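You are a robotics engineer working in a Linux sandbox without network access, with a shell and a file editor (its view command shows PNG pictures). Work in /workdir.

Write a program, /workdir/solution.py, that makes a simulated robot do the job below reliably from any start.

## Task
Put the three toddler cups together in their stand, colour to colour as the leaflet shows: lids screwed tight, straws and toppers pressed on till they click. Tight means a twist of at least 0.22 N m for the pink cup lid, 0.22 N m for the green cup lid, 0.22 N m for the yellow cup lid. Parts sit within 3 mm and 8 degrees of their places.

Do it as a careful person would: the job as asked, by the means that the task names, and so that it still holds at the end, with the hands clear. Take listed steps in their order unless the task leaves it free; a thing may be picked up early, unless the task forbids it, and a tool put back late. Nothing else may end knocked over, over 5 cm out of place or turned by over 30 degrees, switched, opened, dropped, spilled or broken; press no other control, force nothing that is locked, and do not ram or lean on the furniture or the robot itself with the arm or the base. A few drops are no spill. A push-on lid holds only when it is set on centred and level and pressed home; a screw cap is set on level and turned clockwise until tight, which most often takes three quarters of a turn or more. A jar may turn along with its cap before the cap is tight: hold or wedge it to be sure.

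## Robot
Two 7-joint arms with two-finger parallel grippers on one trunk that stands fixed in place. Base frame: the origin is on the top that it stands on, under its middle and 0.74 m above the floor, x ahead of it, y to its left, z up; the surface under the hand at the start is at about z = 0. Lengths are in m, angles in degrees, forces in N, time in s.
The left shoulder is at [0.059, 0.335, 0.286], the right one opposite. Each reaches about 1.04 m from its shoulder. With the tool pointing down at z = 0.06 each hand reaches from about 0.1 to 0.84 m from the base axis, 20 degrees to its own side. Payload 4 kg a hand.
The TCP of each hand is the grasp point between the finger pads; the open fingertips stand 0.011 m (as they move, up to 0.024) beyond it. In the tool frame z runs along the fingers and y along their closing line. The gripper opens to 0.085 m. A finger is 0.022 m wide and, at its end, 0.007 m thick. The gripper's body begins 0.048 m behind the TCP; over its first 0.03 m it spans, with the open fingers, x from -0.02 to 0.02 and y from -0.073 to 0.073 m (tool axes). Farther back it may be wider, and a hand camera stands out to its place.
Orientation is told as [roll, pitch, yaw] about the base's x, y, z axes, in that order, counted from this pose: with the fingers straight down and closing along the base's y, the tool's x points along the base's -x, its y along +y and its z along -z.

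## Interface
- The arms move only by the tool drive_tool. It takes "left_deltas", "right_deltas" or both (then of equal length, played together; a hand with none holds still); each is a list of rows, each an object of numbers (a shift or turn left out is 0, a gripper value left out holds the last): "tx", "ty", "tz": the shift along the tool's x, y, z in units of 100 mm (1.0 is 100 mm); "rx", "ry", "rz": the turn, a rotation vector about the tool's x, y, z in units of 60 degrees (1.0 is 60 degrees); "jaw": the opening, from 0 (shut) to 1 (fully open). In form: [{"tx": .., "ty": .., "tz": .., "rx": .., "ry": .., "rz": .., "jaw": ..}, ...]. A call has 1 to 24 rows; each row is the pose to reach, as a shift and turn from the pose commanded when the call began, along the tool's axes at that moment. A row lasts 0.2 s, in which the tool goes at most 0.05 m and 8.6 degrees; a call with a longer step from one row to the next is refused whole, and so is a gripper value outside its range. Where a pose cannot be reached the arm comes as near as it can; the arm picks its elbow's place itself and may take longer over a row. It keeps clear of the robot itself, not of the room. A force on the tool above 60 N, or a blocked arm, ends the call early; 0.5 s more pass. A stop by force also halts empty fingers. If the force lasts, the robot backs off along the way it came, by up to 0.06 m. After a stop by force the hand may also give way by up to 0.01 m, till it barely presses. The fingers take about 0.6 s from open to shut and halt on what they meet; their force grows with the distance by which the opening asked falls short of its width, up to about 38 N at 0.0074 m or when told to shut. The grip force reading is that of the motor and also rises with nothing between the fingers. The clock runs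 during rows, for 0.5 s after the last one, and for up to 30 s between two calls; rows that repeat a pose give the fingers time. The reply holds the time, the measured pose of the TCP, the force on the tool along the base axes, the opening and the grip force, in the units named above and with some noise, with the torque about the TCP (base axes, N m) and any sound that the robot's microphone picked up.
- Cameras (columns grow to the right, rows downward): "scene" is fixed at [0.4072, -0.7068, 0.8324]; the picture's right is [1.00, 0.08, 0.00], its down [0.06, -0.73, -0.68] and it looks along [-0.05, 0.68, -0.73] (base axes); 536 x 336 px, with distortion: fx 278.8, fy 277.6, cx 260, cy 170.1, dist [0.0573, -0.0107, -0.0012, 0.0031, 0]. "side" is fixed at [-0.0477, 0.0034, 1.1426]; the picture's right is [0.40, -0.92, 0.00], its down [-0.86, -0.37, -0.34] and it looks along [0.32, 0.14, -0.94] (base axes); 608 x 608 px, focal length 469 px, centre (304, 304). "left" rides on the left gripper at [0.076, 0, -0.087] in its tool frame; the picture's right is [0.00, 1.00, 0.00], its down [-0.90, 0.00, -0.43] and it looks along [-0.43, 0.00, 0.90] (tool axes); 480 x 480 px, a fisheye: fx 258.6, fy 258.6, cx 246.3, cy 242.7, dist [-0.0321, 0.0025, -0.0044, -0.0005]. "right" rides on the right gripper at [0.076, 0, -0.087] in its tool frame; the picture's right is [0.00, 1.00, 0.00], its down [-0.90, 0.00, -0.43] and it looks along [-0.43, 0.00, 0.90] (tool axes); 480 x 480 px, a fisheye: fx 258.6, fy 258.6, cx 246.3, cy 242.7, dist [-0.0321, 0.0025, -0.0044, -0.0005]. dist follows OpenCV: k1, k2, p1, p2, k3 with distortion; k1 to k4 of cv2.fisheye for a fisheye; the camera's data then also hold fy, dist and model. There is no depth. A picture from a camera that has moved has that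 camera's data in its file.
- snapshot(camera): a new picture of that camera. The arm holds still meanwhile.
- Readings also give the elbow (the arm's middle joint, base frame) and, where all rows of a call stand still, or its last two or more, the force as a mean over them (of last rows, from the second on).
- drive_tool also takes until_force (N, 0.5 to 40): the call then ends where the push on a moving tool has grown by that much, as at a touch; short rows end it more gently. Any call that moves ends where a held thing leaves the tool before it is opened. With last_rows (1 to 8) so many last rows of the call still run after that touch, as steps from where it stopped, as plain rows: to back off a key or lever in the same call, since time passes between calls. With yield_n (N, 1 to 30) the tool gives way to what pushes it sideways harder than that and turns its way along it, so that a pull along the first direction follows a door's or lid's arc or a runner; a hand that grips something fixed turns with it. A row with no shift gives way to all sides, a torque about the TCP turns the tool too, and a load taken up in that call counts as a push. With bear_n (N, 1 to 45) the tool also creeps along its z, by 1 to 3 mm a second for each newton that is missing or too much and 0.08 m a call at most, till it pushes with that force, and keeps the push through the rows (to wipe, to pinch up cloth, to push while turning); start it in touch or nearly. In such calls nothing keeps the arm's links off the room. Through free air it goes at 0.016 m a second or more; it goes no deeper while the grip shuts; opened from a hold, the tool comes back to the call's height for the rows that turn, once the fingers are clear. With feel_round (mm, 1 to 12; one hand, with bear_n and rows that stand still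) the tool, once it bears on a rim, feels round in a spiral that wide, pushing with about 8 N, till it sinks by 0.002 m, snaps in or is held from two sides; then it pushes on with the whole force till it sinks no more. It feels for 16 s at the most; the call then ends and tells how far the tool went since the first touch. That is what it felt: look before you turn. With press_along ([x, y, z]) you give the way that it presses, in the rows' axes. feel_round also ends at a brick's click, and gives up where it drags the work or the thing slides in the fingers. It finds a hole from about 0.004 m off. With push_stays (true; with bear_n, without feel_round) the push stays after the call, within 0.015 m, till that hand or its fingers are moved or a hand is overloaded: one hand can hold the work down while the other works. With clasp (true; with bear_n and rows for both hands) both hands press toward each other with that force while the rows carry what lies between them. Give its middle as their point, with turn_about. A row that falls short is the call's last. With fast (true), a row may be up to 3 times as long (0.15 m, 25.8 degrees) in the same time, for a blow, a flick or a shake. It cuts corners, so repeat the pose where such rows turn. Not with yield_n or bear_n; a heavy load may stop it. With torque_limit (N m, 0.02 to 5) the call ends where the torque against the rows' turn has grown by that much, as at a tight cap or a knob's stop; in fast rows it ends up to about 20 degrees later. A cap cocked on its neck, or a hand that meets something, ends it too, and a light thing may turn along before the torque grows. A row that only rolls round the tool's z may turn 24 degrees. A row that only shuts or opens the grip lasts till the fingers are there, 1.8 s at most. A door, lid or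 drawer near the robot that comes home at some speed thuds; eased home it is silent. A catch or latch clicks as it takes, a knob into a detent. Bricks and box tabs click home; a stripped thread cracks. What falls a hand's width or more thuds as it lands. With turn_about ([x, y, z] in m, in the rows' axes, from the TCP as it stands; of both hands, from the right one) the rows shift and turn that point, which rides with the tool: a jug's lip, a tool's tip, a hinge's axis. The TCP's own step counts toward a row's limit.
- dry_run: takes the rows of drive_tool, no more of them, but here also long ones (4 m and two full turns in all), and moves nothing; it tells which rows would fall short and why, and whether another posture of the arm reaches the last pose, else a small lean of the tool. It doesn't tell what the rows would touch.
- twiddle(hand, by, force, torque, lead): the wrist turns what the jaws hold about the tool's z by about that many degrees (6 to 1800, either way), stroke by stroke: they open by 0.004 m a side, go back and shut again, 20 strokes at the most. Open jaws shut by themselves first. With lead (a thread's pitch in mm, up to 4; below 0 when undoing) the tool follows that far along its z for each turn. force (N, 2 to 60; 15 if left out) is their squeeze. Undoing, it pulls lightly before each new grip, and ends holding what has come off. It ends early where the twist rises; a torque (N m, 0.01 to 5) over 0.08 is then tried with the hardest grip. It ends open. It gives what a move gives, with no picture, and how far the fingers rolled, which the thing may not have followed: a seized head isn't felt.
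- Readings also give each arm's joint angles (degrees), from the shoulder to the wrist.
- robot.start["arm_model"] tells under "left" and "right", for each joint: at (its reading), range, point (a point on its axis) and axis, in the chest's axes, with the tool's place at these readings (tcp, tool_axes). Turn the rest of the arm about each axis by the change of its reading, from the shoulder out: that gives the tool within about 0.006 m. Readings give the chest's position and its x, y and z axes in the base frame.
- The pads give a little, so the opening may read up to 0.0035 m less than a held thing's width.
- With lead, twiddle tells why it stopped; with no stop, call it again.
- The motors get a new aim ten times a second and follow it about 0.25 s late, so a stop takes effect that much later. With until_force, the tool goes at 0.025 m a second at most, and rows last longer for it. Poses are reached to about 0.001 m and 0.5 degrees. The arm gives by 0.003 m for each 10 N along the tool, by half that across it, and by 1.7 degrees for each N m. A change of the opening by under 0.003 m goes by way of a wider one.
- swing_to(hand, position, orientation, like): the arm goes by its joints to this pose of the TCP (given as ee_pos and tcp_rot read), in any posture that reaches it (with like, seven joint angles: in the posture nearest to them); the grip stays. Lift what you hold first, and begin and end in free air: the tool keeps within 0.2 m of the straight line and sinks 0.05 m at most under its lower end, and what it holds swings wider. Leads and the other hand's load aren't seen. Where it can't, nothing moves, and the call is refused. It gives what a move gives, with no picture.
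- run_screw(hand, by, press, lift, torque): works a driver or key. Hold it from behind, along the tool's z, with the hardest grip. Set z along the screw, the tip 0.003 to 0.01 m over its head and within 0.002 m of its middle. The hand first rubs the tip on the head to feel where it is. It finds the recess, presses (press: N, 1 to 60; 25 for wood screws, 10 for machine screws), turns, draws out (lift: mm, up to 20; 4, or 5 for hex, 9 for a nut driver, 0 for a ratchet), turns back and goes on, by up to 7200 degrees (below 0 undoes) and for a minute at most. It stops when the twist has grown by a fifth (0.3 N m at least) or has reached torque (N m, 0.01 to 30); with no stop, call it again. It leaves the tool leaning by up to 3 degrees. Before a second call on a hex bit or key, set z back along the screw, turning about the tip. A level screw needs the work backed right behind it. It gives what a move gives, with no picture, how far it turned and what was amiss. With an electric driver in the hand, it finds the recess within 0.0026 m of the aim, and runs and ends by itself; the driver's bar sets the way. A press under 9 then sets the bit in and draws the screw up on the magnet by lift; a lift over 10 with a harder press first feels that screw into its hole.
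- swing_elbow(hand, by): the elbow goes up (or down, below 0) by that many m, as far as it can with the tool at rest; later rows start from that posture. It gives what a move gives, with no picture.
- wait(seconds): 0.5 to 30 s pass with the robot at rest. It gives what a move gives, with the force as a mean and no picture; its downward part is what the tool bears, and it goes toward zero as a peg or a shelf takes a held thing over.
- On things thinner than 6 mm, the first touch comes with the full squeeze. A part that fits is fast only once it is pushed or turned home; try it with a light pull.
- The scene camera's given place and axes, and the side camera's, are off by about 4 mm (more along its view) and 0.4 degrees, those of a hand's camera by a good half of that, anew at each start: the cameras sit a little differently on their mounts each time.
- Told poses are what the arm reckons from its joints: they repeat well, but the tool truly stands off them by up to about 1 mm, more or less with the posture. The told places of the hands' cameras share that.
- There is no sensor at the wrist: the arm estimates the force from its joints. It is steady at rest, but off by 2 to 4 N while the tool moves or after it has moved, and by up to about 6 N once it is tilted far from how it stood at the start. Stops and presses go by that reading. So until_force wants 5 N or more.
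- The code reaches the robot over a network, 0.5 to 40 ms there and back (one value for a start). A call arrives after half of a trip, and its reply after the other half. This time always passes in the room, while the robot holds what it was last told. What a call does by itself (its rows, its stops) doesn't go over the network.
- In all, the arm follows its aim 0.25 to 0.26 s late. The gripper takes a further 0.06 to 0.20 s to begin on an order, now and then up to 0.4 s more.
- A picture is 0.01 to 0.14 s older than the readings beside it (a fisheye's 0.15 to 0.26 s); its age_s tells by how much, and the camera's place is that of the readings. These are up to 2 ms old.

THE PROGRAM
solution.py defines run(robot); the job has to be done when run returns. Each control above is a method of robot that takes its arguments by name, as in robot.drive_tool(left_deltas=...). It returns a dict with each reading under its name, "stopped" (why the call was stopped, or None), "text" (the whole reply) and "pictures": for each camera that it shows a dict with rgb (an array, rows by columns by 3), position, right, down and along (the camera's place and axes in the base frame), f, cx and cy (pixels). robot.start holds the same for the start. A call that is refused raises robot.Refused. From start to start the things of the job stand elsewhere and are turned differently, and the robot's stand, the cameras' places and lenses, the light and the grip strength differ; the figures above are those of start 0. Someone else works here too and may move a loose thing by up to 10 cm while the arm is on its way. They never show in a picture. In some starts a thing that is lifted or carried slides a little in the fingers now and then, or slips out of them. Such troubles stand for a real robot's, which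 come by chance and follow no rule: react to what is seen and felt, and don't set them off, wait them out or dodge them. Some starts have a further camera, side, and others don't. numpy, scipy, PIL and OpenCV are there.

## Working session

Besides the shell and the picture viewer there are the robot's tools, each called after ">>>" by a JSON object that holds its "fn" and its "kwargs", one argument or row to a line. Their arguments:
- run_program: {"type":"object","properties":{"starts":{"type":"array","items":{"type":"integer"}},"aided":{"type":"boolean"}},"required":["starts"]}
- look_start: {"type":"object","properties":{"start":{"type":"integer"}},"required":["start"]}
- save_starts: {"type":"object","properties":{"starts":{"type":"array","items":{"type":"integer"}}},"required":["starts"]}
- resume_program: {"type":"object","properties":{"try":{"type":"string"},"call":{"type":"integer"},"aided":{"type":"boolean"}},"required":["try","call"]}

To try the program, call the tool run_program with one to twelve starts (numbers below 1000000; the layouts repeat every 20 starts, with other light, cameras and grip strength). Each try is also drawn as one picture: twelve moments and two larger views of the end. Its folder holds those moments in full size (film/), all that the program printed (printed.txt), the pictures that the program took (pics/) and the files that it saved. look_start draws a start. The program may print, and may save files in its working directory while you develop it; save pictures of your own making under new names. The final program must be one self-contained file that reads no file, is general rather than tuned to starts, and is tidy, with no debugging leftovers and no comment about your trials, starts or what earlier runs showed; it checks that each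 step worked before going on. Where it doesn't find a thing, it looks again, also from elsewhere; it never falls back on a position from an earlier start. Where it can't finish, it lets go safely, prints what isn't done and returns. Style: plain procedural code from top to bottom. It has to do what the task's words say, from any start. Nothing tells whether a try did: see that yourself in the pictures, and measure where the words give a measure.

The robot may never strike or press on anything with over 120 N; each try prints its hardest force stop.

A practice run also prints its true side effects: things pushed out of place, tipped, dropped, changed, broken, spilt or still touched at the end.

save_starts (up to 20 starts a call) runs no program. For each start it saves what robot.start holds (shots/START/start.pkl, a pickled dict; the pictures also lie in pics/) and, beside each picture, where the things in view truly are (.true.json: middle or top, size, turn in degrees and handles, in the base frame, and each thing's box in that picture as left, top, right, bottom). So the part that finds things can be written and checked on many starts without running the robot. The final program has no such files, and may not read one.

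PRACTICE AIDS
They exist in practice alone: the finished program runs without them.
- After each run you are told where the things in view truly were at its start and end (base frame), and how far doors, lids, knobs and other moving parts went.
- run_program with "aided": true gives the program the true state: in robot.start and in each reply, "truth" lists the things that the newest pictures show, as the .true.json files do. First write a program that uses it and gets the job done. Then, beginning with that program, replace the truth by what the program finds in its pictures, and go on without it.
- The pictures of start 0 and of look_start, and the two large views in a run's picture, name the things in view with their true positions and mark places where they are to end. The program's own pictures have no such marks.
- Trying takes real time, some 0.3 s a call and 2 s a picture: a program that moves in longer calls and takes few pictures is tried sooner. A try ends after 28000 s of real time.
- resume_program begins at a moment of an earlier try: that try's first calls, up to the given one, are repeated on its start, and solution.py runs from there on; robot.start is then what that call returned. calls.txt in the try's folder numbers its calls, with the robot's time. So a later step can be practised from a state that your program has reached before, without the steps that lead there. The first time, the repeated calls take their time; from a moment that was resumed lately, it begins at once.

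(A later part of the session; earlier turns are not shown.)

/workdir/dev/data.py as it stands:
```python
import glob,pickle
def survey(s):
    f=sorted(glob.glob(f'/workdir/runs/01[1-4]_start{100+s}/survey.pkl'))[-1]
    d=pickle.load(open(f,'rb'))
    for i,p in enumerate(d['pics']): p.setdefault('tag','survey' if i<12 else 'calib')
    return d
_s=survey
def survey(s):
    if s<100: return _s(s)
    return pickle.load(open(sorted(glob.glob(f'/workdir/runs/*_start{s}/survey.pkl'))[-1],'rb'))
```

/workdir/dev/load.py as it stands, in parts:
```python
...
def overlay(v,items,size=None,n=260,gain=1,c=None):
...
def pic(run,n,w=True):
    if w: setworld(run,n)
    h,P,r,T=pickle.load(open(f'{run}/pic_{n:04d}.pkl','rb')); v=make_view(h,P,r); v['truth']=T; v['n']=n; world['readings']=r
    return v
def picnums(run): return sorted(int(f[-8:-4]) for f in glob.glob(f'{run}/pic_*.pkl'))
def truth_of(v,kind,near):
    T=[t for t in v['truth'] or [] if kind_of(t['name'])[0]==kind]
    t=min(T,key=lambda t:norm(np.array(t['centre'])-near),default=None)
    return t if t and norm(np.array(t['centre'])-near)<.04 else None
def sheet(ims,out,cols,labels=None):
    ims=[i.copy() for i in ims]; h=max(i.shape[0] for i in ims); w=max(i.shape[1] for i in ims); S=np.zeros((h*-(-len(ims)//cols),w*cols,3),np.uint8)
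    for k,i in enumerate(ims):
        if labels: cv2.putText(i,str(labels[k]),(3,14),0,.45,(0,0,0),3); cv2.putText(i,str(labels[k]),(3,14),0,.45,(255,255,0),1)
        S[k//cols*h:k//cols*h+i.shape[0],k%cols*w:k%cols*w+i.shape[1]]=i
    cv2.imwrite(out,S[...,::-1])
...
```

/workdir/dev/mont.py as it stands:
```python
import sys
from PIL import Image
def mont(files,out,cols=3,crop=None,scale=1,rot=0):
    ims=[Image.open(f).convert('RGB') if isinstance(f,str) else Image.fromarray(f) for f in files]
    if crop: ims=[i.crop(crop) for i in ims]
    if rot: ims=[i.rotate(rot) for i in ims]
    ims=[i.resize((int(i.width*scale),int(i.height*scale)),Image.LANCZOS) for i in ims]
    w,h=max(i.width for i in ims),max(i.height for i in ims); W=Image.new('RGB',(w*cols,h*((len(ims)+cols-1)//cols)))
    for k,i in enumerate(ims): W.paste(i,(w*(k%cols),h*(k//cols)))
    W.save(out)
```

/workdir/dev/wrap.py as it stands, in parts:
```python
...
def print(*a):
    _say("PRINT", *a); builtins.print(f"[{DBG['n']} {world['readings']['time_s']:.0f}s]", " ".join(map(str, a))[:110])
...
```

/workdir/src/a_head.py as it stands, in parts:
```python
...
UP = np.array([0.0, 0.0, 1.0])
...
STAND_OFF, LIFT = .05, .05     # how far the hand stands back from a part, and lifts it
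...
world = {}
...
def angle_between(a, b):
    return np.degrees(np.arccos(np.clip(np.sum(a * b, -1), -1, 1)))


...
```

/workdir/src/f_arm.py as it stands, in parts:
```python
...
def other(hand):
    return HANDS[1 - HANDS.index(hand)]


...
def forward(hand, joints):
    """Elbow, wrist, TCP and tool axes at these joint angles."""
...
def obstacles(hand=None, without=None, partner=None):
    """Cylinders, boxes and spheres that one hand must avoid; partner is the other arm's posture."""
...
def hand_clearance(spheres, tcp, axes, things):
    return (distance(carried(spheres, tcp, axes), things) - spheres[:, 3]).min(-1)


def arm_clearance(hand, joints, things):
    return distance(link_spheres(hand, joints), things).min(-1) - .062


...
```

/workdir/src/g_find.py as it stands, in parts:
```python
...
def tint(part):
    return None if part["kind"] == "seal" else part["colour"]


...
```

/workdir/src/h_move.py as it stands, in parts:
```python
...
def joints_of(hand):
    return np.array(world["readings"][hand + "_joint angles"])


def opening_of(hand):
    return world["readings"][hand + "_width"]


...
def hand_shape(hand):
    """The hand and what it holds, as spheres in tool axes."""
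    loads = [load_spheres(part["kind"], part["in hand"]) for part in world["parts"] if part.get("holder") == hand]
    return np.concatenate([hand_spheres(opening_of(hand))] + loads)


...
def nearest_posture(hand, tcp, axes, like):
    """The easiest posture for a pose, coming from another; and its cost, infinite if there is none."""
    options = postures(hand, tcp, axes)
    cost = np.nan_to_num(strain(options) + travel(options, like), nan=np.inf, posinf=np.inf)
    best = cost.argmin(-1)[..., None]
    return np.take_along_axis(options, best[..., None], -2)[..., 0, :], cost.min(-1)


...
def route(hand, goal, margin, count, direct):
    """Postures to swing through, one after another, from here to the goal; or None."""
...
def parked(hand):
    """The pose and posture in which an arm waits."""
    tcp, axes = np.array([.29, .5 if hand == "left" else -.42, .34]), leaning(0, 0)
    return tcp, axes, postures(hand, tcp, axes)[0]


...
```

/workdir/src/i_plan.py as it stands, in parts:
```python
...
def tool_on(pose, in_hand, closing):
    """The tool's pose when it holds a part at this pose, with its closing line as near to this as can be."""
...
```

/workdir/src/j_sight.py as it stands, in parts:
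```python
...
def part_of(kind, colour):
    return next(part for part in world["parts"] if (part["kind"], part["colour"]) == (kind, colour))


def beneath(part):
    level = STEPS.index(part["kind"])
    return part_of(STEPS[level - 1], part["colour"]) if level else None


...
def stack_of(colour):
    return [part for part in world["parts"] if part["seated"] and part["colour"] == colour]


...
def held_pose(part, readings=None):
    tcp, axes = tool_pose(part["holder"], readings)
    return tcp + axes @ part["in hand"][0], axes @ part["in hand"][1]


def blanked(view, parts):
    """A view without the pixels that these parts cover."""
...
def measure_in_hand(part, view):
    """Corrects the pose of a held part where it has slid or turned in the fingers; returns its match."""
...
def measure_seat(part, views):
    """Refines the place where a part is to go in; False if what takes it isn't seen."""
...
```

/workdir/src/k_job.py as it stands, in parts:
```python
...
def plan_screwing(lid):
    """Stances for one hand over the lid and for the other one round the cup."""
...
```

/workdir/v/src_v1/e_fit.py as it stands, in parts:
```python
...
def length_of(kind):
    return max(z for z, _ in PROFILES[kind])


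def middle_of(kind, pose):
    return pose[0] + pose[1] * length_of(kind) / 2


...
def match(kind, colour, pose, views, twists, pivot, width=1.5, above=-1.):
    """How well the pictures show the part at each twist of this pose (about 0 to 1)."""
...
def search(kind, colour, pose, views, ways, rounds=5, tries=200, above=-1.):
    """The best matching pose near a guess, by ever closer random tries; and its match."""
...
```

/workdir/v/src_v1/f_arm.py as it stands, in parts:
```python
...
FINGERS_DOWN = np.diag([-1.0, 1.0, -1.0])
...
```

```bash
cd /workdir && cat > dev/x7.py <<'EOF'
exec(open('dev/load.py').read())
def fix():
    world.update(doubted=[],current=None,unsure=False)
def err(v,kind,pose):
    m=middle_of(kind,pose); t=truth_of(v,kind,m)
    return 'nt' if not t else f"{np.round((m-t['centre'])*1000,1)}"
for run in sys.argv[2:]:
  N=picnums(run)
  for f in sorted(glob.glob(run+'/world_*_put.pkl')):
    n=int(re.search(r'world_(\d+)',f).group(1)); world.clear(); world.update(pickle.load(open(f,'rb'))); fix()
    part=next(p for p in world['parts'] if p['holder'])
    if part['kind'] not in sys.argv[1].split(',') or part['tries']>2: continue
    nxt=min([int(re.search(r'world_(\d+)',g).group(1)) for g in glob.glob(run+'/world_*.pkl') if int(re.search(r'world_(\d+)',g).group(1))>n],default=1e9)
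    views=[]; out=f"{run[-6:]} {n} {part['colour'][0]}{part['kind']}"
    for k in [k for k in N if n<k<=nxt][:2]:
        v=pic(run,k,False); views.append(v); was=part['in hand']; t0=time.time()
        if opening_of(part['holder'])>part['width']+.005: break
        s=measure_in_hand(part,v); ok=measure_seat(part,views); b=beneath(part)
        out+=f" | ih {s:.2f}{' CHG' if was is not part['in hand'] else ''} {err(v,part['kind'],held_pose(part))} seat {ok} {err(v,b['kind'],b['pose']) if b else ''} {time.time()-t0:.0f}s"
    print(out,flush=True)
EOF
export OMP_NUM_THREADS=1 OPENBLAS_NUM_THREADS=1; python3 dev/x7.py boot,cup,seal,lid,straw,topper runs/016_start{0,2,4,7}
```

```text
start0 84 pboot | ih 0.85 [-0.4  0.7 -0.5] seat True  0s | ih 0.65 [-0.9  0.5  0. ] seat True  0s
start0 122 gboot | ih 0.89 [ 0.4 -0.1 -0.1] seat True  0s | ih 0.92 [ 0.1 -0.3 -0.4] seat True  0s
start0 162 yboot | ih 0.90 CHG [-0.3  0.7  0. ] seat True  0s | ih 0.79 [0.1 0.5 0. ] seat True  0s
start0 202 pcup | ih 0.83 CHG [-0.6  0.2 -0.1] seat True [-0.8  1.5 -1.2] 0s | ih 0.75 [-0.9  0.3  0.4] seat True [-0.6  1.4 -1.2] 0s
start0 244 gcup | ih 0.57 CHG [ 0.1  3.7 -3.2] seat True [ 0.2  0.3 -1.2] 0s | ih 0.57 [ 0.2  3.9 -3. ] seat True [ 0.2  0.1 -1.2] 0s
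start0 285 ycup | ih 0.79 CHG [ 0.4  0.2 -1.1] seat True [ 0.5 -0.2 -1.2] 0s | ih 0.61 [ 0.4  0.4 -0.7] seat True [ 0.4 -0.3 -1.2] 0s
start0 325 pseal | ih 0.64 [ 0.8  2.3 -0.7] seat True [ 1.3  1.5 -1. ] 0s | ih 0.66 [ 0.8  2.  -0.7] seat True [ 1.3  1.5 -1. ] 0s
start0 368 gseal | ih 0.63 [0.2 1.  1.3] seat True [-0.   1.2 -1. ] 0s | ih 0.60 [0.1 1.1 0.3] seat True [ 0.   1.2 -1. ] 0s
start0 408 yseal | ih 0.60 [ 2.4  3.  -0.7] seat True [ 0.7  0.9 -1. ] 0s | ih 0.57 [ 2.2  2.7 -0.7] seat True [ 0.8  1.  -1. ] 0s
start0 446 plid | ih 0.87 [-0.2 -0.1 -0.3] seat True [ 0.2  0.2 -0.7] 0s | ih 0.92 CHG [ 0.1 -0.3 -0.4] seat True [ 0.2  0.2 -0.7] 0s
start0 555 glid | ih 0.73 [-0.6  0.3 -0.9] seat True [-1.  -0.2 -0.7] 0s | ih 0.70 [-0.8  0.9 -0.8] seat True [-1.  -0.2 -0.7] 0s
start0 643 ylid | ih 0.85 nt seat True [-0.3  0.6 -0.8] 0s | ih 0.90 nt seat True [-0.4  0.6 -0.8] 0s
start0 997 pstraw | ih 0.40 [-0.9  0.1  0.2] seat True [-0.  1. -1.] 0s | ih 0.20 [-0.5  0.5 -0.1] seat True [-0.  1. -1.] 0s
start0 1037 ystraw | ih 0.43 CHG nt seat True nt 0s | ih 0.00 nt seat True nt 0s
start0 1073 ystraw | ih 0.21 nt seat True nt 0s | ih 0.00 nt seat True nt 0s
start0 1256 ptopper | ih 0.74 [-0.9  0.6 -7.9] seat True [-0.3  0.2 -0.2] 0s | ih 0.76 [-0.3  0.6 -8.9] seat True [-0.3  0.2 -0.2] 0s
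start0 1289 ptopper | ih 0.86 [-0.5  0.5 -8.6] seat True [-0.5  0.  -0.2] 0s | ih 0.86 [-0.8  0.3 -8.6] seat True [-0.5  0.1 -0.2] 0s
start2 81 pboot | ih 0.91 [ 0.5  0.4 -0.1] seat True  0s | ih 0.86 [-0.1  0.1 -0.1] seat True  0s
start2 122 gboot | ih 0.96 [ 0.1 -0.2  0. ] seat True  0s | ih 0.91 [-0.4 -0.4 -0.1] seat True  0s
start2 163 yboot | ih 0.84 [ 1.2  0.4 -0.2] seat True  0s | ih 0.83 [ 0.5  0.4 -0.2] seat True  0s
start2 202 pcup | ih 0.95 CHG [-0.1  0.5 -1. ] seat True [-0.3  0.1 -1.2] 0s | ih 0.94 [-0.6  0.7 -0.5] seat True [-0.2  0.1 -1.2] 0s
start2 307 gcup | ih 0.76 CHG [ 0.6  0.6 -0.9] seat True [ 0.6  0.7 -1.2] 0s | ih 0.72 CHG [-4.2  1.2 -2.5] seat True [ 0.5  0.6 -1.2] 0s
start2 349 ycup | ih 0.73 CHG [-0.2  0.  -1.1] seat True [-0.5  0.6 -1.2] 0s | ih 0.66 [-0.2  0.2 -0.6] seat True [-0.4  0.5 -1.2] 0s
start2 392 pcup | ih 0.83 CHG [-0.3 -0.6 -0.9] seat True [ 0.2 -0.  -1.2] 0s | ih 0.90 [-0.1 -1.  -1.5] seat True [ 0.2  0.1 -1.2] 0s
start2 531 pseal | ih 0.71 [ 0.  -0.1 -1.3] seat True [-0.9  0.2 -1. ] 0s | ih 0.64 [-0.1  0.1 -1.3] seat True [-0.7  0.5 -1. ] 0s
start2 571 plid | ih 0.87 CHG [0.4 0.1 0.1] seat True [ 0.7 -0.2 -0.8] 0s | ih 0.88 [-0.3 -0.4  0. ] seat True [ 0.7 -0.2 -0.8] 0s
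start2 680 pstraw | ih 0.32 [-0.2 -0.3 -0. ] seat True [-0.3  0.3 -1. ] 0s | ih 0.00 [ 0.1 -0.5  0.1] seat True [-0.4  0.4 -1. ] 0s
start2 716 pstraw | ih 0.29 [ 0.8  0.3 -0.3] seat True [-0.3  0.7 -1. ] 0s | ih 0.00 [0.1 0.2 0.8] seat True [-0.3  0.6 -1. ] 0s
start4 80 pboot | ih 0.84 [-0.4  0.2 -0.9] seat True  0s | ih 0.83 [-0.   0.6 -0.3] seat True  0s
start4 117 gboot | ih 0.93 [-0.1  0.5  0.1] seat True  0s | ih 0.91 [ 0.1  0.2 -0.4] seat True  0s
start4 158 yboot | ih 0.89 [-0.5  0.4 -0.5] seat True  0s | ih 0.90 [-0.5  0.3 -0.5] seat True  0s
start4 197 pcup | ih 0.88 CHG [-0.4 -0.8 -1. ] seat False [-1.6 -0.4 -1.2] 0s
start4 225 gcup | ih 0.68 CHG [-1.  -0.7 -1.9] seat True [-0.5  0.1 -1.2] 0s | ih 0.76 CHG [-3.6 -3.4 -3. ] seat True [-0.5  0.2 -1.2] 0s
start4 264 ycup | ih 0.60 CHG [-1.  -0.8 -1.3] seat True [-0.   0.2 -1.2] 0s | ih 0.64 [-1.  -0.6 -1.4] seat True [ 1.2  2.7 -1.2] 0s
start4 358 pcup | ih 0.85 [ 0.6  0.6 -0.6] seat True [-0.1  0.1 -1.2] 0s | ih 0.82 [ 0.1  1.1 -0.8] seat True [-0.1  0.3 -1.2] 0s
start4 460 ycup | ih 0.66 CHG [ 0.2 -2.4 -2.2] seat True [ 0.1  0.1 -1.2] 0s | ih 0.69 CHG [ 0.4 -5.3 -2.6] seat True [ 0.7  2.8 -1.2] 0s
start4 544 pseal | ih 0.66 [-0.2  2.  -1.8] seat True [-0.8  0.6 -1. ] 0s | ih 0.63 [ 0.2  2.  -2. ] seat True [-0.8  0.7 -1. ] 0s
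start4 585 gseal | ih 0.57 [ 0.6  2.4 -0.3] seat True [-0.9  1.9 -1. ] 0s | ih 0.55 [-0.3  2.4 -0.9] seat True [-0.8  1.8 -1. ] 0s
start4 629 yseal | ih 0.68 [-1.9  0.8 -1.1] seat True [-1.6  0.5 -1. ] 0s | ih 0.77 [-1.   1.4 -1.9] seat True [-1.5  0.4 -1. ] 0s
start4 663 plid | ih 0.86 [-0.2  0.4  0.2] seat True [ 0.5  0.  -0.8] 0s | ih 0.88 [ 0.7  0.4 -0. ] seat True [ 0.5  0.  -0.8] 0s
start4 773 glid | ih 0.78 [ 0.7  0.1 -0.5] seat True [ 0.1  0.5 -0.8] 0s | ih 0.76 [-0.  -0.6 -0.2] seat True [ 0.1  0.5 -0.8] 0s
start4 861 ylid | ih 0.82 CHG nt seat True [ 1.2  0.7 -0.8] 0s | ih 0.80 nt seat True [ 1.2  0.7 -0.8] 0s
start4 1207 pstraw | ih 0.49 [-0.4  0.7  0.2] seat True [-0.3  0.3 -1. ] 0s | ih 0.27 [-0.3  0.4 -0.1] seat True [-0.3  0.4 -1. ] 0s
start4 1236 ystraw | ih 0.65 CHG nt seat True nt 0s | ih 0.00 nt seat True nt 0s
start4 1271 ystraw | ih 0.31 nt seat True nt 0s | ih 0.00 nt seat True nt 0s
start4 1418 ptopper | ih 0.79 CHG [ -0.6   0.3 -10. ] seat True [ 0.1 -0.2 -0.2] 0s | ih 0.80 [-0.9 -0.2 -9.9] seat True [ 0.1 -0.2 -0.2] 0s
start4 1454 ytopper | ih 0.82 nt seat True nt 0s | ih 0.84 nt seat True nt 0s
start4 1491 ptopper | ih 0.61 [ 0.6  0.1 -9.3] seat True [ 0.8 -0.2 -0.2] 0s | ih 0.68 [ 0.1  0.2 -9. ] seat True [ 0.8 -0.2 -0.2] 0s
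start4 1528 ytopper | ih 0.86 nt seat True nt 0s | ih 0.88 nt seat True nt 0s
start7 83 pboot | ih 0.80 [ 1.2  0.4 -1.6] seat True  0s | ih 0.76 [ 1.2  0.6 -1.3] seat True  0s
start7 121 gboot | ih 0.94 [ 0.5  0.1 -0.5] seat True  0s | ih 0.91 [ 0.8  0.3 -0.2] seat True  0s
start7 159 yboot | ih 0.75 [ 0.1 -0.9 -0.7] seat True  0s | ih 0.64 [-0.5 -0.9 -0.2] seat True  0s
start7 199 pcup | ih 0.90 CHG [ 0.4  0.1 -0.6] seat True [ 0.2  0.5 -1.2] 0s | ih 0.92 [ 0.   0.2 -1.1] seat True [ 0.2  0.4 -1.2] 0s
start7 303 gcup | ih 0.74 CHG [-0.2  1.1 -1.8] seat True [ 0.4  0.6 -1.2] 0s | ih 0.65 [-0.3  0.4 -1.9] seat True [ 0.4  0.5 -1.2] 0s
start7 344 ycup | ih 0.66 CHG [-0.6  0.8 -0.5] seat True [ 0.5  0.2 -1.2] 0s | ih 0.60 [-0.2  0.7 -1.5] seat True [ 0.6  0.2 -1.2] 0s
start7 386 pcup | ih 0.87 CHG [ 0.4 -0.6 -0.6] seat True [-0.3 -0.1 -1.2] 0s | ih 0.91 [ 0. -1. -1.] seat True [-0.2 -0.1 -1.2] 0s
start7 426 pseal | ih 0.60 [-1.2  1.8 -1. ] seat True [-0.   0.3 -1. ] 0s | ih 0.58 [-1.3  1.4 -0.8] seat True [-0.1  0.7 -1. ] 0s
start7 467 gseal | ih 0.56 [-0.7 -1.6 -1. ] seat True [ 0.2 -0.9 -1. ] 0s | ih 0.57 [-0.7 -1.  -1.4] seat True [ 0.2 -0.9 -1. ] 0s
start7 506 yseal | ih 0.64 CHG [-0.6 -1.4 -1.2] seat True [ 0.3 -0.7 -1. ] 0s | ih 0.60 [-0.3 -1.6 -1.1] seat True [ 0.5 -0.8 -1. ] 0s
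start7 547 plid | ih 0.76 CHG [ 0.5 -0.7 -0.9] seat True [ 0.1 -0.3 -0.8] 0s | ih 0.89 CHG [0.4 0.4 0.5] seat True [ 0.1 -0.3 -0.8] 0s
start7 651 glid | ih 0.75 [-0.4  0.7  0. ] seat True [-0.4 -0.5 -0.8] 0s | ih 0.88 [ 0.1 -0.1 -0.1] seat True [-0.4 -0.5 -0.8] 0s
start7 739 ylid | ih 0.84 nt seat True [-0.8 -2.3 -1.7] 0s | ih 0.74 nt seat True [-0.8 -2.2 -1.7] 0s
start7 1087 pstraw | ih 0.45 CHG [  2.7  -1.9 -13.1] seat True [ 0.6 -0.3 -1. ] 0s | ih 0.00 [  2.2  -1.5 -12.9] seat True [ 0.6 -0.2 -1. ] 0s
start7 1124 ystraw | ih 0.38 CHG nt seat True nt 0s | ih 0.00 nt seat True nt 0s
start7 1164 pstraw | ih 0.29 [ 0.2 -0.6  0. ] seat True [ 0.1 -1.  -1. ] 0s | ih 0.00 [-0.3  0.1 -0.6] seat True [ 0.1 -0.9 -1. ] 0s
start7 1200 ystraw | ih 0.50 CHG nt seat True nt 0s | ih 0.00 nt seat True nt 0s
```

```bash
cd /workdir && cat > dev/x8.py <<'EOF'
exec(open('dev/load.py').read())
ims=[];lab=[]
for a in sys.argv[1:]:
    s,n=a.split(':'); run=f'runs/016_start{s}' if s.isdigit() else s; n=int(n); N=picnums(run)
    world.clear(); world.update(pickle.load(open(f'{run}/world_{n:04d}_put.pkl','rb'))); part=next(p for p in world['parts'] if p['holder'])
    for k in [k for k in N if n<k][:2]:
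        v=pic(run,k,False); kind=part['kind']; p0=held_pose(part); t=truth_of(v,kind,middle_of(kind,p0))
        tp=(np.array(t['centre'])-length_of(kind)/2*UP,UP) if t else p0
        sc=lambda p: match(kind,tint(part),p,[blanked(v,stack_of(tint(part)))],np.zeros((1,6)),p[0])[0]
        st=sc(tp); measure_in_hand(part,v); p=held_pose(part)
        ims+=[overlay(v,[],n=300,c=middle_of(kind,tp),size=1) if 0 else overlay(v,[(kind,tp)],n=300,size=length_of(kind)*1.25+.02), overlay(v,[(kind,p)],n=300,size=length_of(kind)*1.25+.02,c=middle_of(kind,tp))]; lab+=[f"{a} {k} true {st:.2f} t{t and t['tilt']}",f"fit {sc(p):.2f} t{angle_between(p[1],UP):.1f}"]
sheet(ims,'v/a.png',4,lab)
EOF
python3 dev/x8.py 0:244 2:307 4:225 4:460
```

```text
(no output)
```

View /workdir/v/a.png

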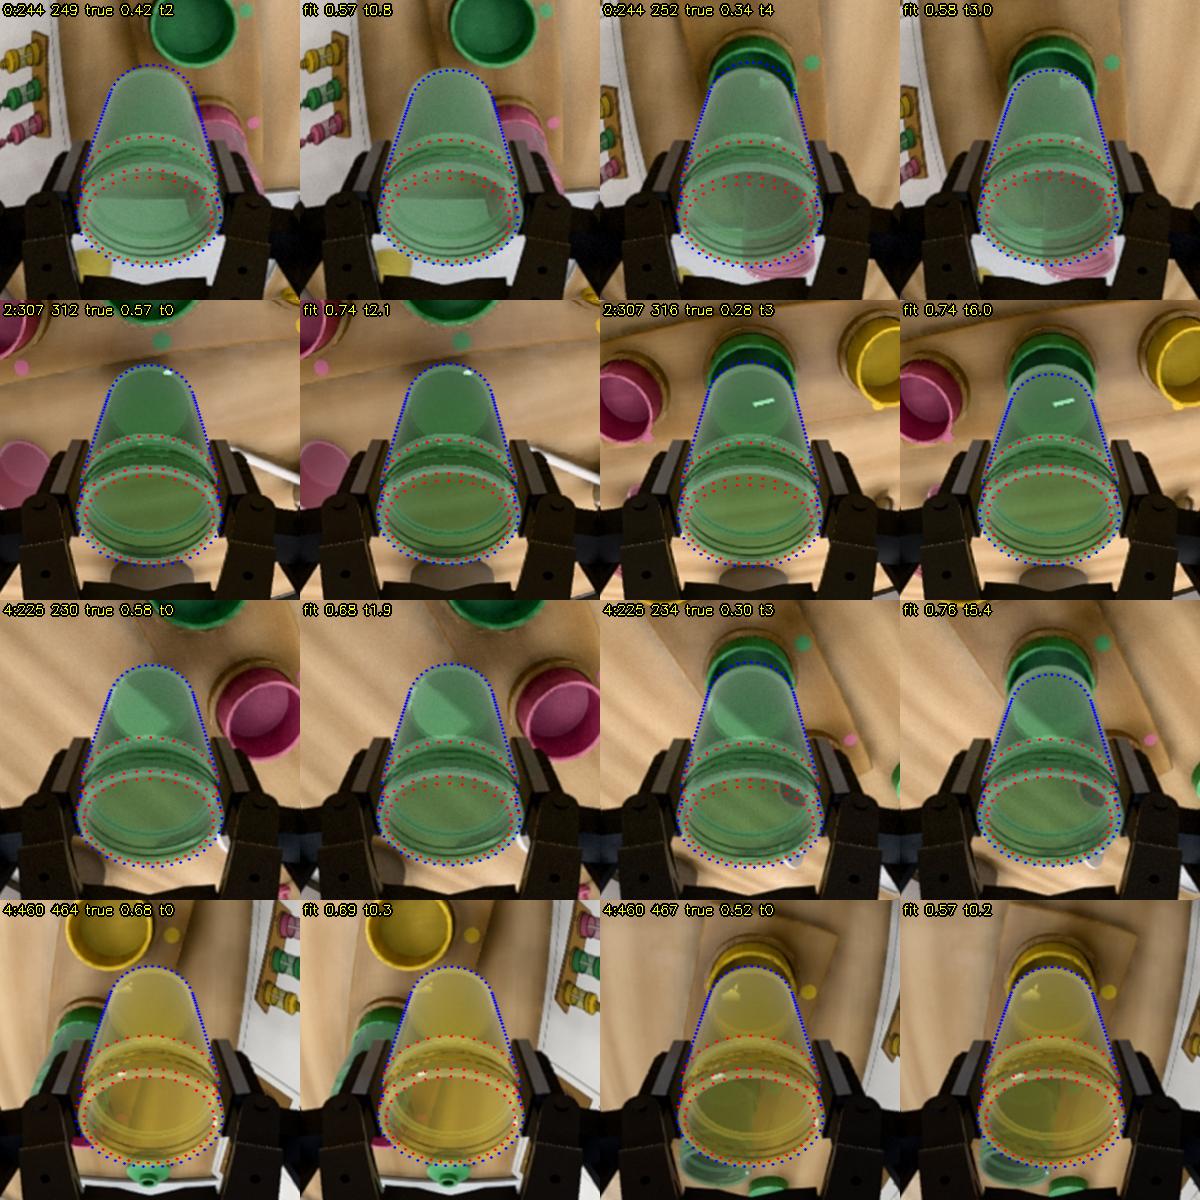

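```bash
cd /workdir && python3 dev/x8.py 0:997 2:680 7:1087 4:1207 0:1256; cat v/fake{5,12,2,3,6,9}.txt
```

```text
--- layout 5
--- layout 2
[700 984s] All three cups are together.
    sim 984s swing 385s calls 700 cpu 106s
--- layout 3
[535 761s] pink straw: there is no clear way for the arm
[756 1039s] All three cups are together.
    sim 1039s swing 400s calls 756 cpu 106s
--- layout 6
--- layout 9
[715 993s] All three cups are together.
    sim 993s swing 375s calls 715 cpu 83scat: v/fake12.txt: No such file or directory
```

View /workdir/v/a.png

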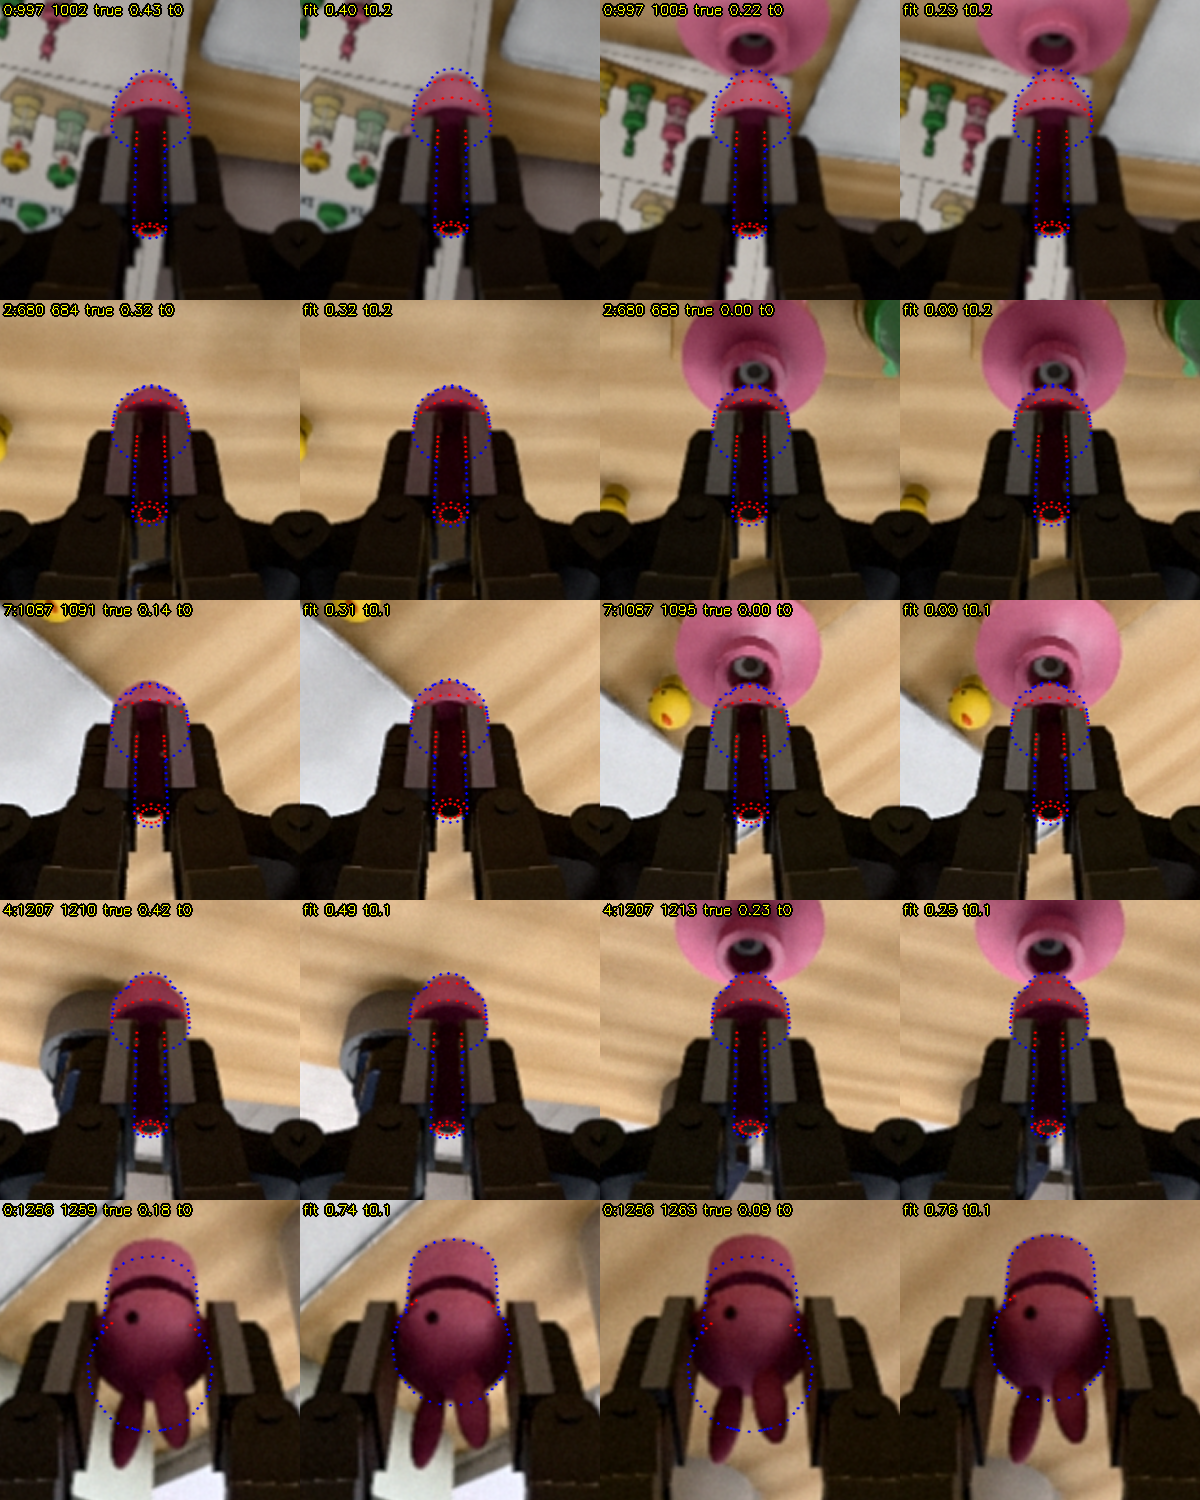

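```bash
cd /workdir && python3 - <<'EOF'
import pickle,collections
C=pickle.load(open('runs/016_start0/calls.pkl','rb'))
print(collections.Counter((c[1],bool(c[3].get('truth'))) for c in C))
for c in C[195:215]:
    T=[t for t in c[3].get('truth') or [] if t['name']=='pink toddler cup']
    print(c[0],c[1],T and (T[0]['centre'],T[0]['tilt']))
print(T); print(C[200][3]['text'])
EOF
grep -il "left the tool\|slid\|slip" runs/*/printed.txt; grep -i -B6 -A6 "left the tool" runs/00[34]_start8/printed.txt | cut -c1-220 | head -60; tail -3 v/fake5/log.txt
```

```text
Counter({('drive_tool', True): 902, ('swing_to', True): 231, ('wait', True): 149, ('snapshot', True): 149})
196 drive_tool ([0.14, 0.262, 0.048], 0)
197 drive_tool ([0.14, 0.262, 0.048], 0)
198 drive_tool ([0.14, 0.262, 0.048], 0)
199 drive_tool ([0.14, 0.262, 0.048], 0)
200 drive_tool ([0.14, 0.262, 0.048], 0)
201 drive_tool ([0.14, 0.261, 0.048], 0)
202 drive_tool ([0.14, 0.261, 0.097], 0)
203 swing_to ([0.23, 0.269, 0.092], 0)
204 wait ([0.23, 0.269, 0.092], 0)
205 snapshot ([0.23, 0.269, 0.092], 0)
206 swing_to ([0.231, 0.267, 0.161], 0)
207 swing_to ([0.334, 0.246, 0.111], 0)
208 wait ([0.334, 0.246, 0.112], 0)
209 snapshot ([0.334, 0.246, 0.112], 0)
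210 drive_tool ([0.334, 0.246, 0.112], 0)
211 drive_tool ([0.333, 0.246, 0.112], 0)
212 drive_tool ([0.334, 0.246, 0.111], 0)
213 drive_tool ([0.333, 0.246, 0.1], 0)
214 drive_tool ([0.333, 0.246, 0.1], 0)
215 drive_tool ([0.333, 0.246, 0.099], 0)
[{'name': 'pink toddler cup', 'centre': [0.333, 0.246, 0.099], 'size': [0.052, 0.052, 0.095], 'yaw': -48.0, 'tilt': 0, 'foot_top_z': [0.051, 0.147]}]
time_s: 356.7
left_ee_pos: [0.2897, 0.5001, 0.3402]
left_tcp_rot: [-0.2, 0.1, 179.9]
left_ft_force: [-0.6, -0.3, 0.8]
left_mean force: [-0.56, -0.17, 0.72]
left_torque: [0.1, -0.23, -0.19]
left_width: 0.0756
left_grip_force: 0.3
left_joint angles: [-27.2, -3.6, 8.9, 103.9, 0.6, 79.5, 36.0]
left_elbow: [0.0351, 0.323, 0.7059]
right_ee_pos: [0.1456, 0.2629, 0.0795]
right_tcp_rot: [0.1, -14.9, -165.0]
right_ft_force: [-0.7, 0.9, -0.7]
right_mean force: [-0.64, 0.67, -0.38]
right_torque: [-0.08, -0.17, -0.02]
right_width: 0.0508
right_grip_force: 37.7
right_joint angles: [64.0, 60.0, -27.4, 58.3, 10.6, 71.8, -68.9]
right_elbow: [0.224, -0.007, 0.4988]
right joints allow a turn about the tool's z of: [110.0, -20.0]
chest position: [-0.0001, 0.0, 0.2858]
chest axes: [[1.0, 0.0, 0.0], [0.0, 1.0, 0.0], [0.0, 0.0, 1.0]]
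runs/004_start8/printed.txt
runs/004_start8/printed.txt-grip boot
runs/004_start8/printed.txt-left 15.4 [0.2996, 0.5695, 0.0423] [0.1, 0.3, -130.1] F [-0.6, 0.4, 1.0] T [-0.38, -0.16, -0.26] w 0.0585 27.8 [-32.5, 32.2, 17.2, 127.2, -23.7, 23.3, 19.2]
runs/004_start8/printed.txt:STOPPED drive_tool stopped in row 10 (left hand): the held thing left the tool; the commanded pose is now the measured one
runs/004_start8/printed.txt:STOPPED drive_tool stopped in row 1 (left hand): the held thing left the tool; the commanded pose is now the measured one
runs/004_start8/printed.txt-  z 0.0650 [0.3167, 0.1523, 0.0644] [-0.4 -1.5  0.8] []
runs/004_start8/printed.txt-  z 0.0620 [0.3168, 0.1521, 0.0623] [ 0.7 -0.6  2.1] []
runs/004_start8/printed.txt-  z 0.0590 [0.3161, 0.152, 0.0587] [1.  0.3 1.1] []
runs/004_start8/printed.txt-  z 0.0560 [0.3173, 0.1521, 0.0556] [ 0.  -1.4  0.3] []
runs/004_start8/printed.txt-  z 0.0530 [0.3171, 0.1515, 0.0532] [0.7 0.1 0.9] []
runs/004_start8/printed.txt-  z 0.0500 [0.3168, 0.1519, 0.0529] [ 1.3 -1.   6.6] []
[432 601s] stand True [  0.278   -0.0468 269.    ]
[432 601s] stack green lid True score 0.00 [ 0.278  -0.0468  0.101 ] off ring [-0.  0.] no truth
[433 602s] route left 0.02 None cpu 7.4
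```

```bash
cd /workdir; ps aux | grep fake | head -5; tail -5 v/fake5/log.txt; cat v/fake5.txt; ls -la v/fake*.txt
```

```text
agent     5636  0.0  0.1   5260  4140 ?        S    19:44   0:00 sh -c for s in 5 12 2 3 6 9 13 17 10 11 14 15 16 18 19; do OMP_NUM_THREADS=1 OPENBLAS_NUM_THREADS=1 timeout 400 python3 dev/fake.py $s > v/fake$s.txt 2>&1; done
agent     5646  0.0  0.0   7696  3248 ?        S    19:44   0:00 timeout 400 python3 dev/fake.py 5
agent     5749  0.0  0.0   4320  2684 ?        S    19:47   0:00 grep fake
[427 593s] roll right 124 {'bear_n': 7} z 0.1273676706731433 T 0.0 0.0 F [0, 0, 0] j [ 99  40  71 118 -46  57  -2]
[432 601s] stand True [  0.278   -0.0468 269.    ]
[432 601s] stack green lid True score 0.00 [ 0.278  -0.0468  0.101 ] off ring [-0.  0.] no truth
[433 602s] route left 0.02 None cpu 7.4
[433 602s] route left 0.012 None cpu 12.5
--- layout 5
-rw-r--r-- 1 agent agent  95 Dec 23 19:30 v/fake1.txt
-rw-r--r-- 1 agent agent  14 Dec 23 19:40 v/fake10.txt
-rw-r--r-- 1 agent agent  96 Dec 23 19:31 v/fake2.txt
-rw-r--r-- 1 agent agent 155 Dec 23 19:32 v/fake3.txt
-rw-r--r-- 1 agent agent  95 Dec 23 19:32 v/fake4.txt
-rw-r--r-- 1 agent agent  13 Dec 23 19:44 v/fake5.txt
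-rw-r--r-- 1 agent agent  13 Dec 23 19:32 v/fake6.txt
-rw-r--r-- 1 agent agent  95 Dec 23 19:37 v/fake7.txt
-rw-r--r-- 1 agent agent  95 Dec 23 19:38 v/fake8.txt
-rw-r--r-- 1 agent agent  95 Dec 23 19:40 v/fake9.txt
```

```bash
cd /workdir && pkill -f "for s in 5"; pkill -f fake.py; tail -5 v/fake5/log.txt; cat > dev/x9.py <<'EOF'
exec(open('dev/load.py').read())
f=sorted(glob.glob(f'v/fake{sys.argv[1]}/world_*screw.pkl'))[int(sys.argv[2])]; print(f)
world.update(pickle.load(open(f,'rb')))
lid=world['current']; plan=plan_screwing(lid); hand=plan['hand']; h=other(hand); over,beside=plan['over'],plan['beside']
tcp,axes=tool_on(lid['pose'],plan['turning']['in hand'],over['closing'])
def setj(h,q,w):
    t,a=forward(h,q)[2:]; world['readings'].update({h+'_joint angles':q,h+'_ee_pos':t,h+'_tcp_rot':Rotation.from_matrix(a@FINGERS_DOWN).as_euler('xyz',degrees=True),h+'_width':w})
waist,wa=tool_on(part_of('cup',lid['colour'])['pose'],plan['holding']['in hand'],beside['closing'])
setj(h,parked(h)[2],beside['opening'])
goal=nearest_posture(h,waist-STAND_OFF*wa[:,2],wa,beside['joints'])[0]; start=joints_of(h)
for name,q in (('above',nearest_posture(hand,tcp+.15*UP,axes,over['joints'])[0]),('parked',parked(hand)[2])):
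    setj(hand,q,.07); things=obstacles(h); sp=hand_shape(h); print(name,q.round())
    share=np.linspace(0,1,10)[:,None]; J=start+share*(goal-start); T,A=forward(h,J)[2:]
    print(np.c_[J.round(),T,hand_clearance(sp,T,A,things),arm_clearance(h,J,things)])
    for m,c in ((.02,40),(.012,60)):
        t0=time.time(); r=route(h,goal,m,c,True); print(m,r and [x.round() for x in r],time.time()-t0)
for back in (.05,.08,.11,.15):
    for up in (0,.03,.06):
        q=nearest_posture(h,waist-back*wa[:,2]+up*UP,wa,beside['joints'])[0]; T,A=forward(h,q)[2:]; print(back,up,hand_clearance(sp,T,A,things).round(3),arm_clearance(h,q,things).round(3))
EOF
python3 dev/x9.py 5 1
```

```text
[447 628s] roll right 2 {} z 0.128567670673143 T 0.24 -0.24 F [0, 0, 0] j [ 52  21   0 118   0  40 -24]
[448 629s] roll right 2 {} z 0.128567670673143 T 0.48 -0.48 F [0, 0, 0] j [ 52  21   0 118   0  40 -26]
[449 630s] roll right 2 {} z 0.128567670673143 T 0.72 -0.72 F [0, 0, 0] j [ 52  21   0 118   0  40 -28]
[450 632s] tighten 0.72
[458 639s] lid offset 0.1010 tilt 0.0 no truth
v/fake5/world_0397_screw.pkl
above [ 52.   9.   0. 102.   0.  69. -22.]
[[-36.      -3.       0.     104.       0.      80.      36.       0.29     0.5      0.34     0.1075   0.0739]
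 [-22.       2.       0.     104.       5.      78.      36.       0.3263   0.4679   0.3141   0.1464   0.0741]
 [ -7.       7.       0.     104.      11.      76.      36.       0.3599   0.4256   0.2892   0.1227   0.0727]
 [  7.      12.       0.     104.      16.      74.      36.       0.3878   0.3724   0.265    0.1045   0.0698]
 [ 22.      17.       0.     105.      22.      72.      36.       0.4064   0.3086   0.2414   0.0788   0.0655]
 [ 36.      22.       0.     105.      27.      70.      35.       0.4114   0.2357   0.2179   0.0306   0.0207]
 [ 51.      27.       0.     105.      33.      68.      35.       0.3991   0.1569   0.1941  -0.0806  -0.0907]
 [ 66.      32.       0.     106.      38.      66.      35.       0.3661   0.0772   0.1694  -0.077   -0.0719]
 [ 80.      37.       0.     106.      44.      64.      35.       0.3109   0.0029   0.1435  -0.013    0.0327]
 [ 95.      42.       0.     106.      49.      62.      35.       0.2344  -0.0585   0.1158   0.0161   0.0269]]
0.02 None 7.223516464233398
0.012 [array([ 71.,  12.,  -4., 128.,  24.,  83.,  44.]), array([ 96.,  38.,   0., 103.,  34.,  62.,  50.]), array([ 95.,  42.,   0., 106.,  49.,  62.,  35.])] 4.926355600357056
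parked [-21.  -9.   0. 108.   0.  80.  21.]
[[-36.      -3.       0.     104.       0.      80.      36.       0.29     0.5      0.34     0.1075   0.0739]
 [-22.       2.       0.     104.       5.      78.      36.       0.3263   0.4679   0.3141   0.1464   0.0741]
 [ -7.       7.       0.     104.      11.      76.      36.       0.3599   0.4256   0.2892   0.1227   0.0727]
 [  7.      12.       0.     104.      16.      74.      36.       0.3878   0.3724   0.265    0.1045   0.0698]
 [ 22.      17.       0.     105.      22.      72.      36.       0.4064   0.3086   0.2414   0.0788   0.0655]
 [ 36.      22.       0.     105.      27.      70.      35.       0.4114   0.2357   0.2179   0.0516   0.0616]
 [ 51.      27.       0.     105.      33.      68.      35.       0.3991   0.1569   0.1941   0.0453   0.0588]
 [ 66.      32.       0.     106.      38.      66.      35.       0.3661   0.0772   0.1694   0.0313   0.0571]
 [ 80.      37.       0.     106.      44.      64.      35.       0.3109   0.0029   0.1435  -0.0044   0.0566]
 [ 95.      42.       0.     106.      49.      62.      35.       0.2344  -0.0585   0.1158   0.0161   0.0269]]
0.02 [array([ 99.,  29.,   0., 102.,  36.,  75.,  59.]), array([ 95.,  42.,   0., 106.,  49.,  62.,  35.])] 1.3199386596679688
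0.012 [array([ 95.,  34.,   0., 104.,  45.,  69.,  43.]), array([ 95.,  42.,   0., 106.,  49.,  62.,  35.])] 0.5308248996734619
0.05 0 0.016 0.027
0.05 0.03 0.02 0.03
0.05 0.06 0.038 0.033
0.08 0 0.032 0.015
0.08 0.03 0.045 0.018
0.08 0.06 0.061 0.021
0.11 0 0.052 0.004
0.11 0.03 0.056 0.006
0.11 0.06 0.059 0.01
0.15 0 0.048 -0.01
0.15 0.03 0.051 -0.008
0.15 0.06 0.055 -0.005
```

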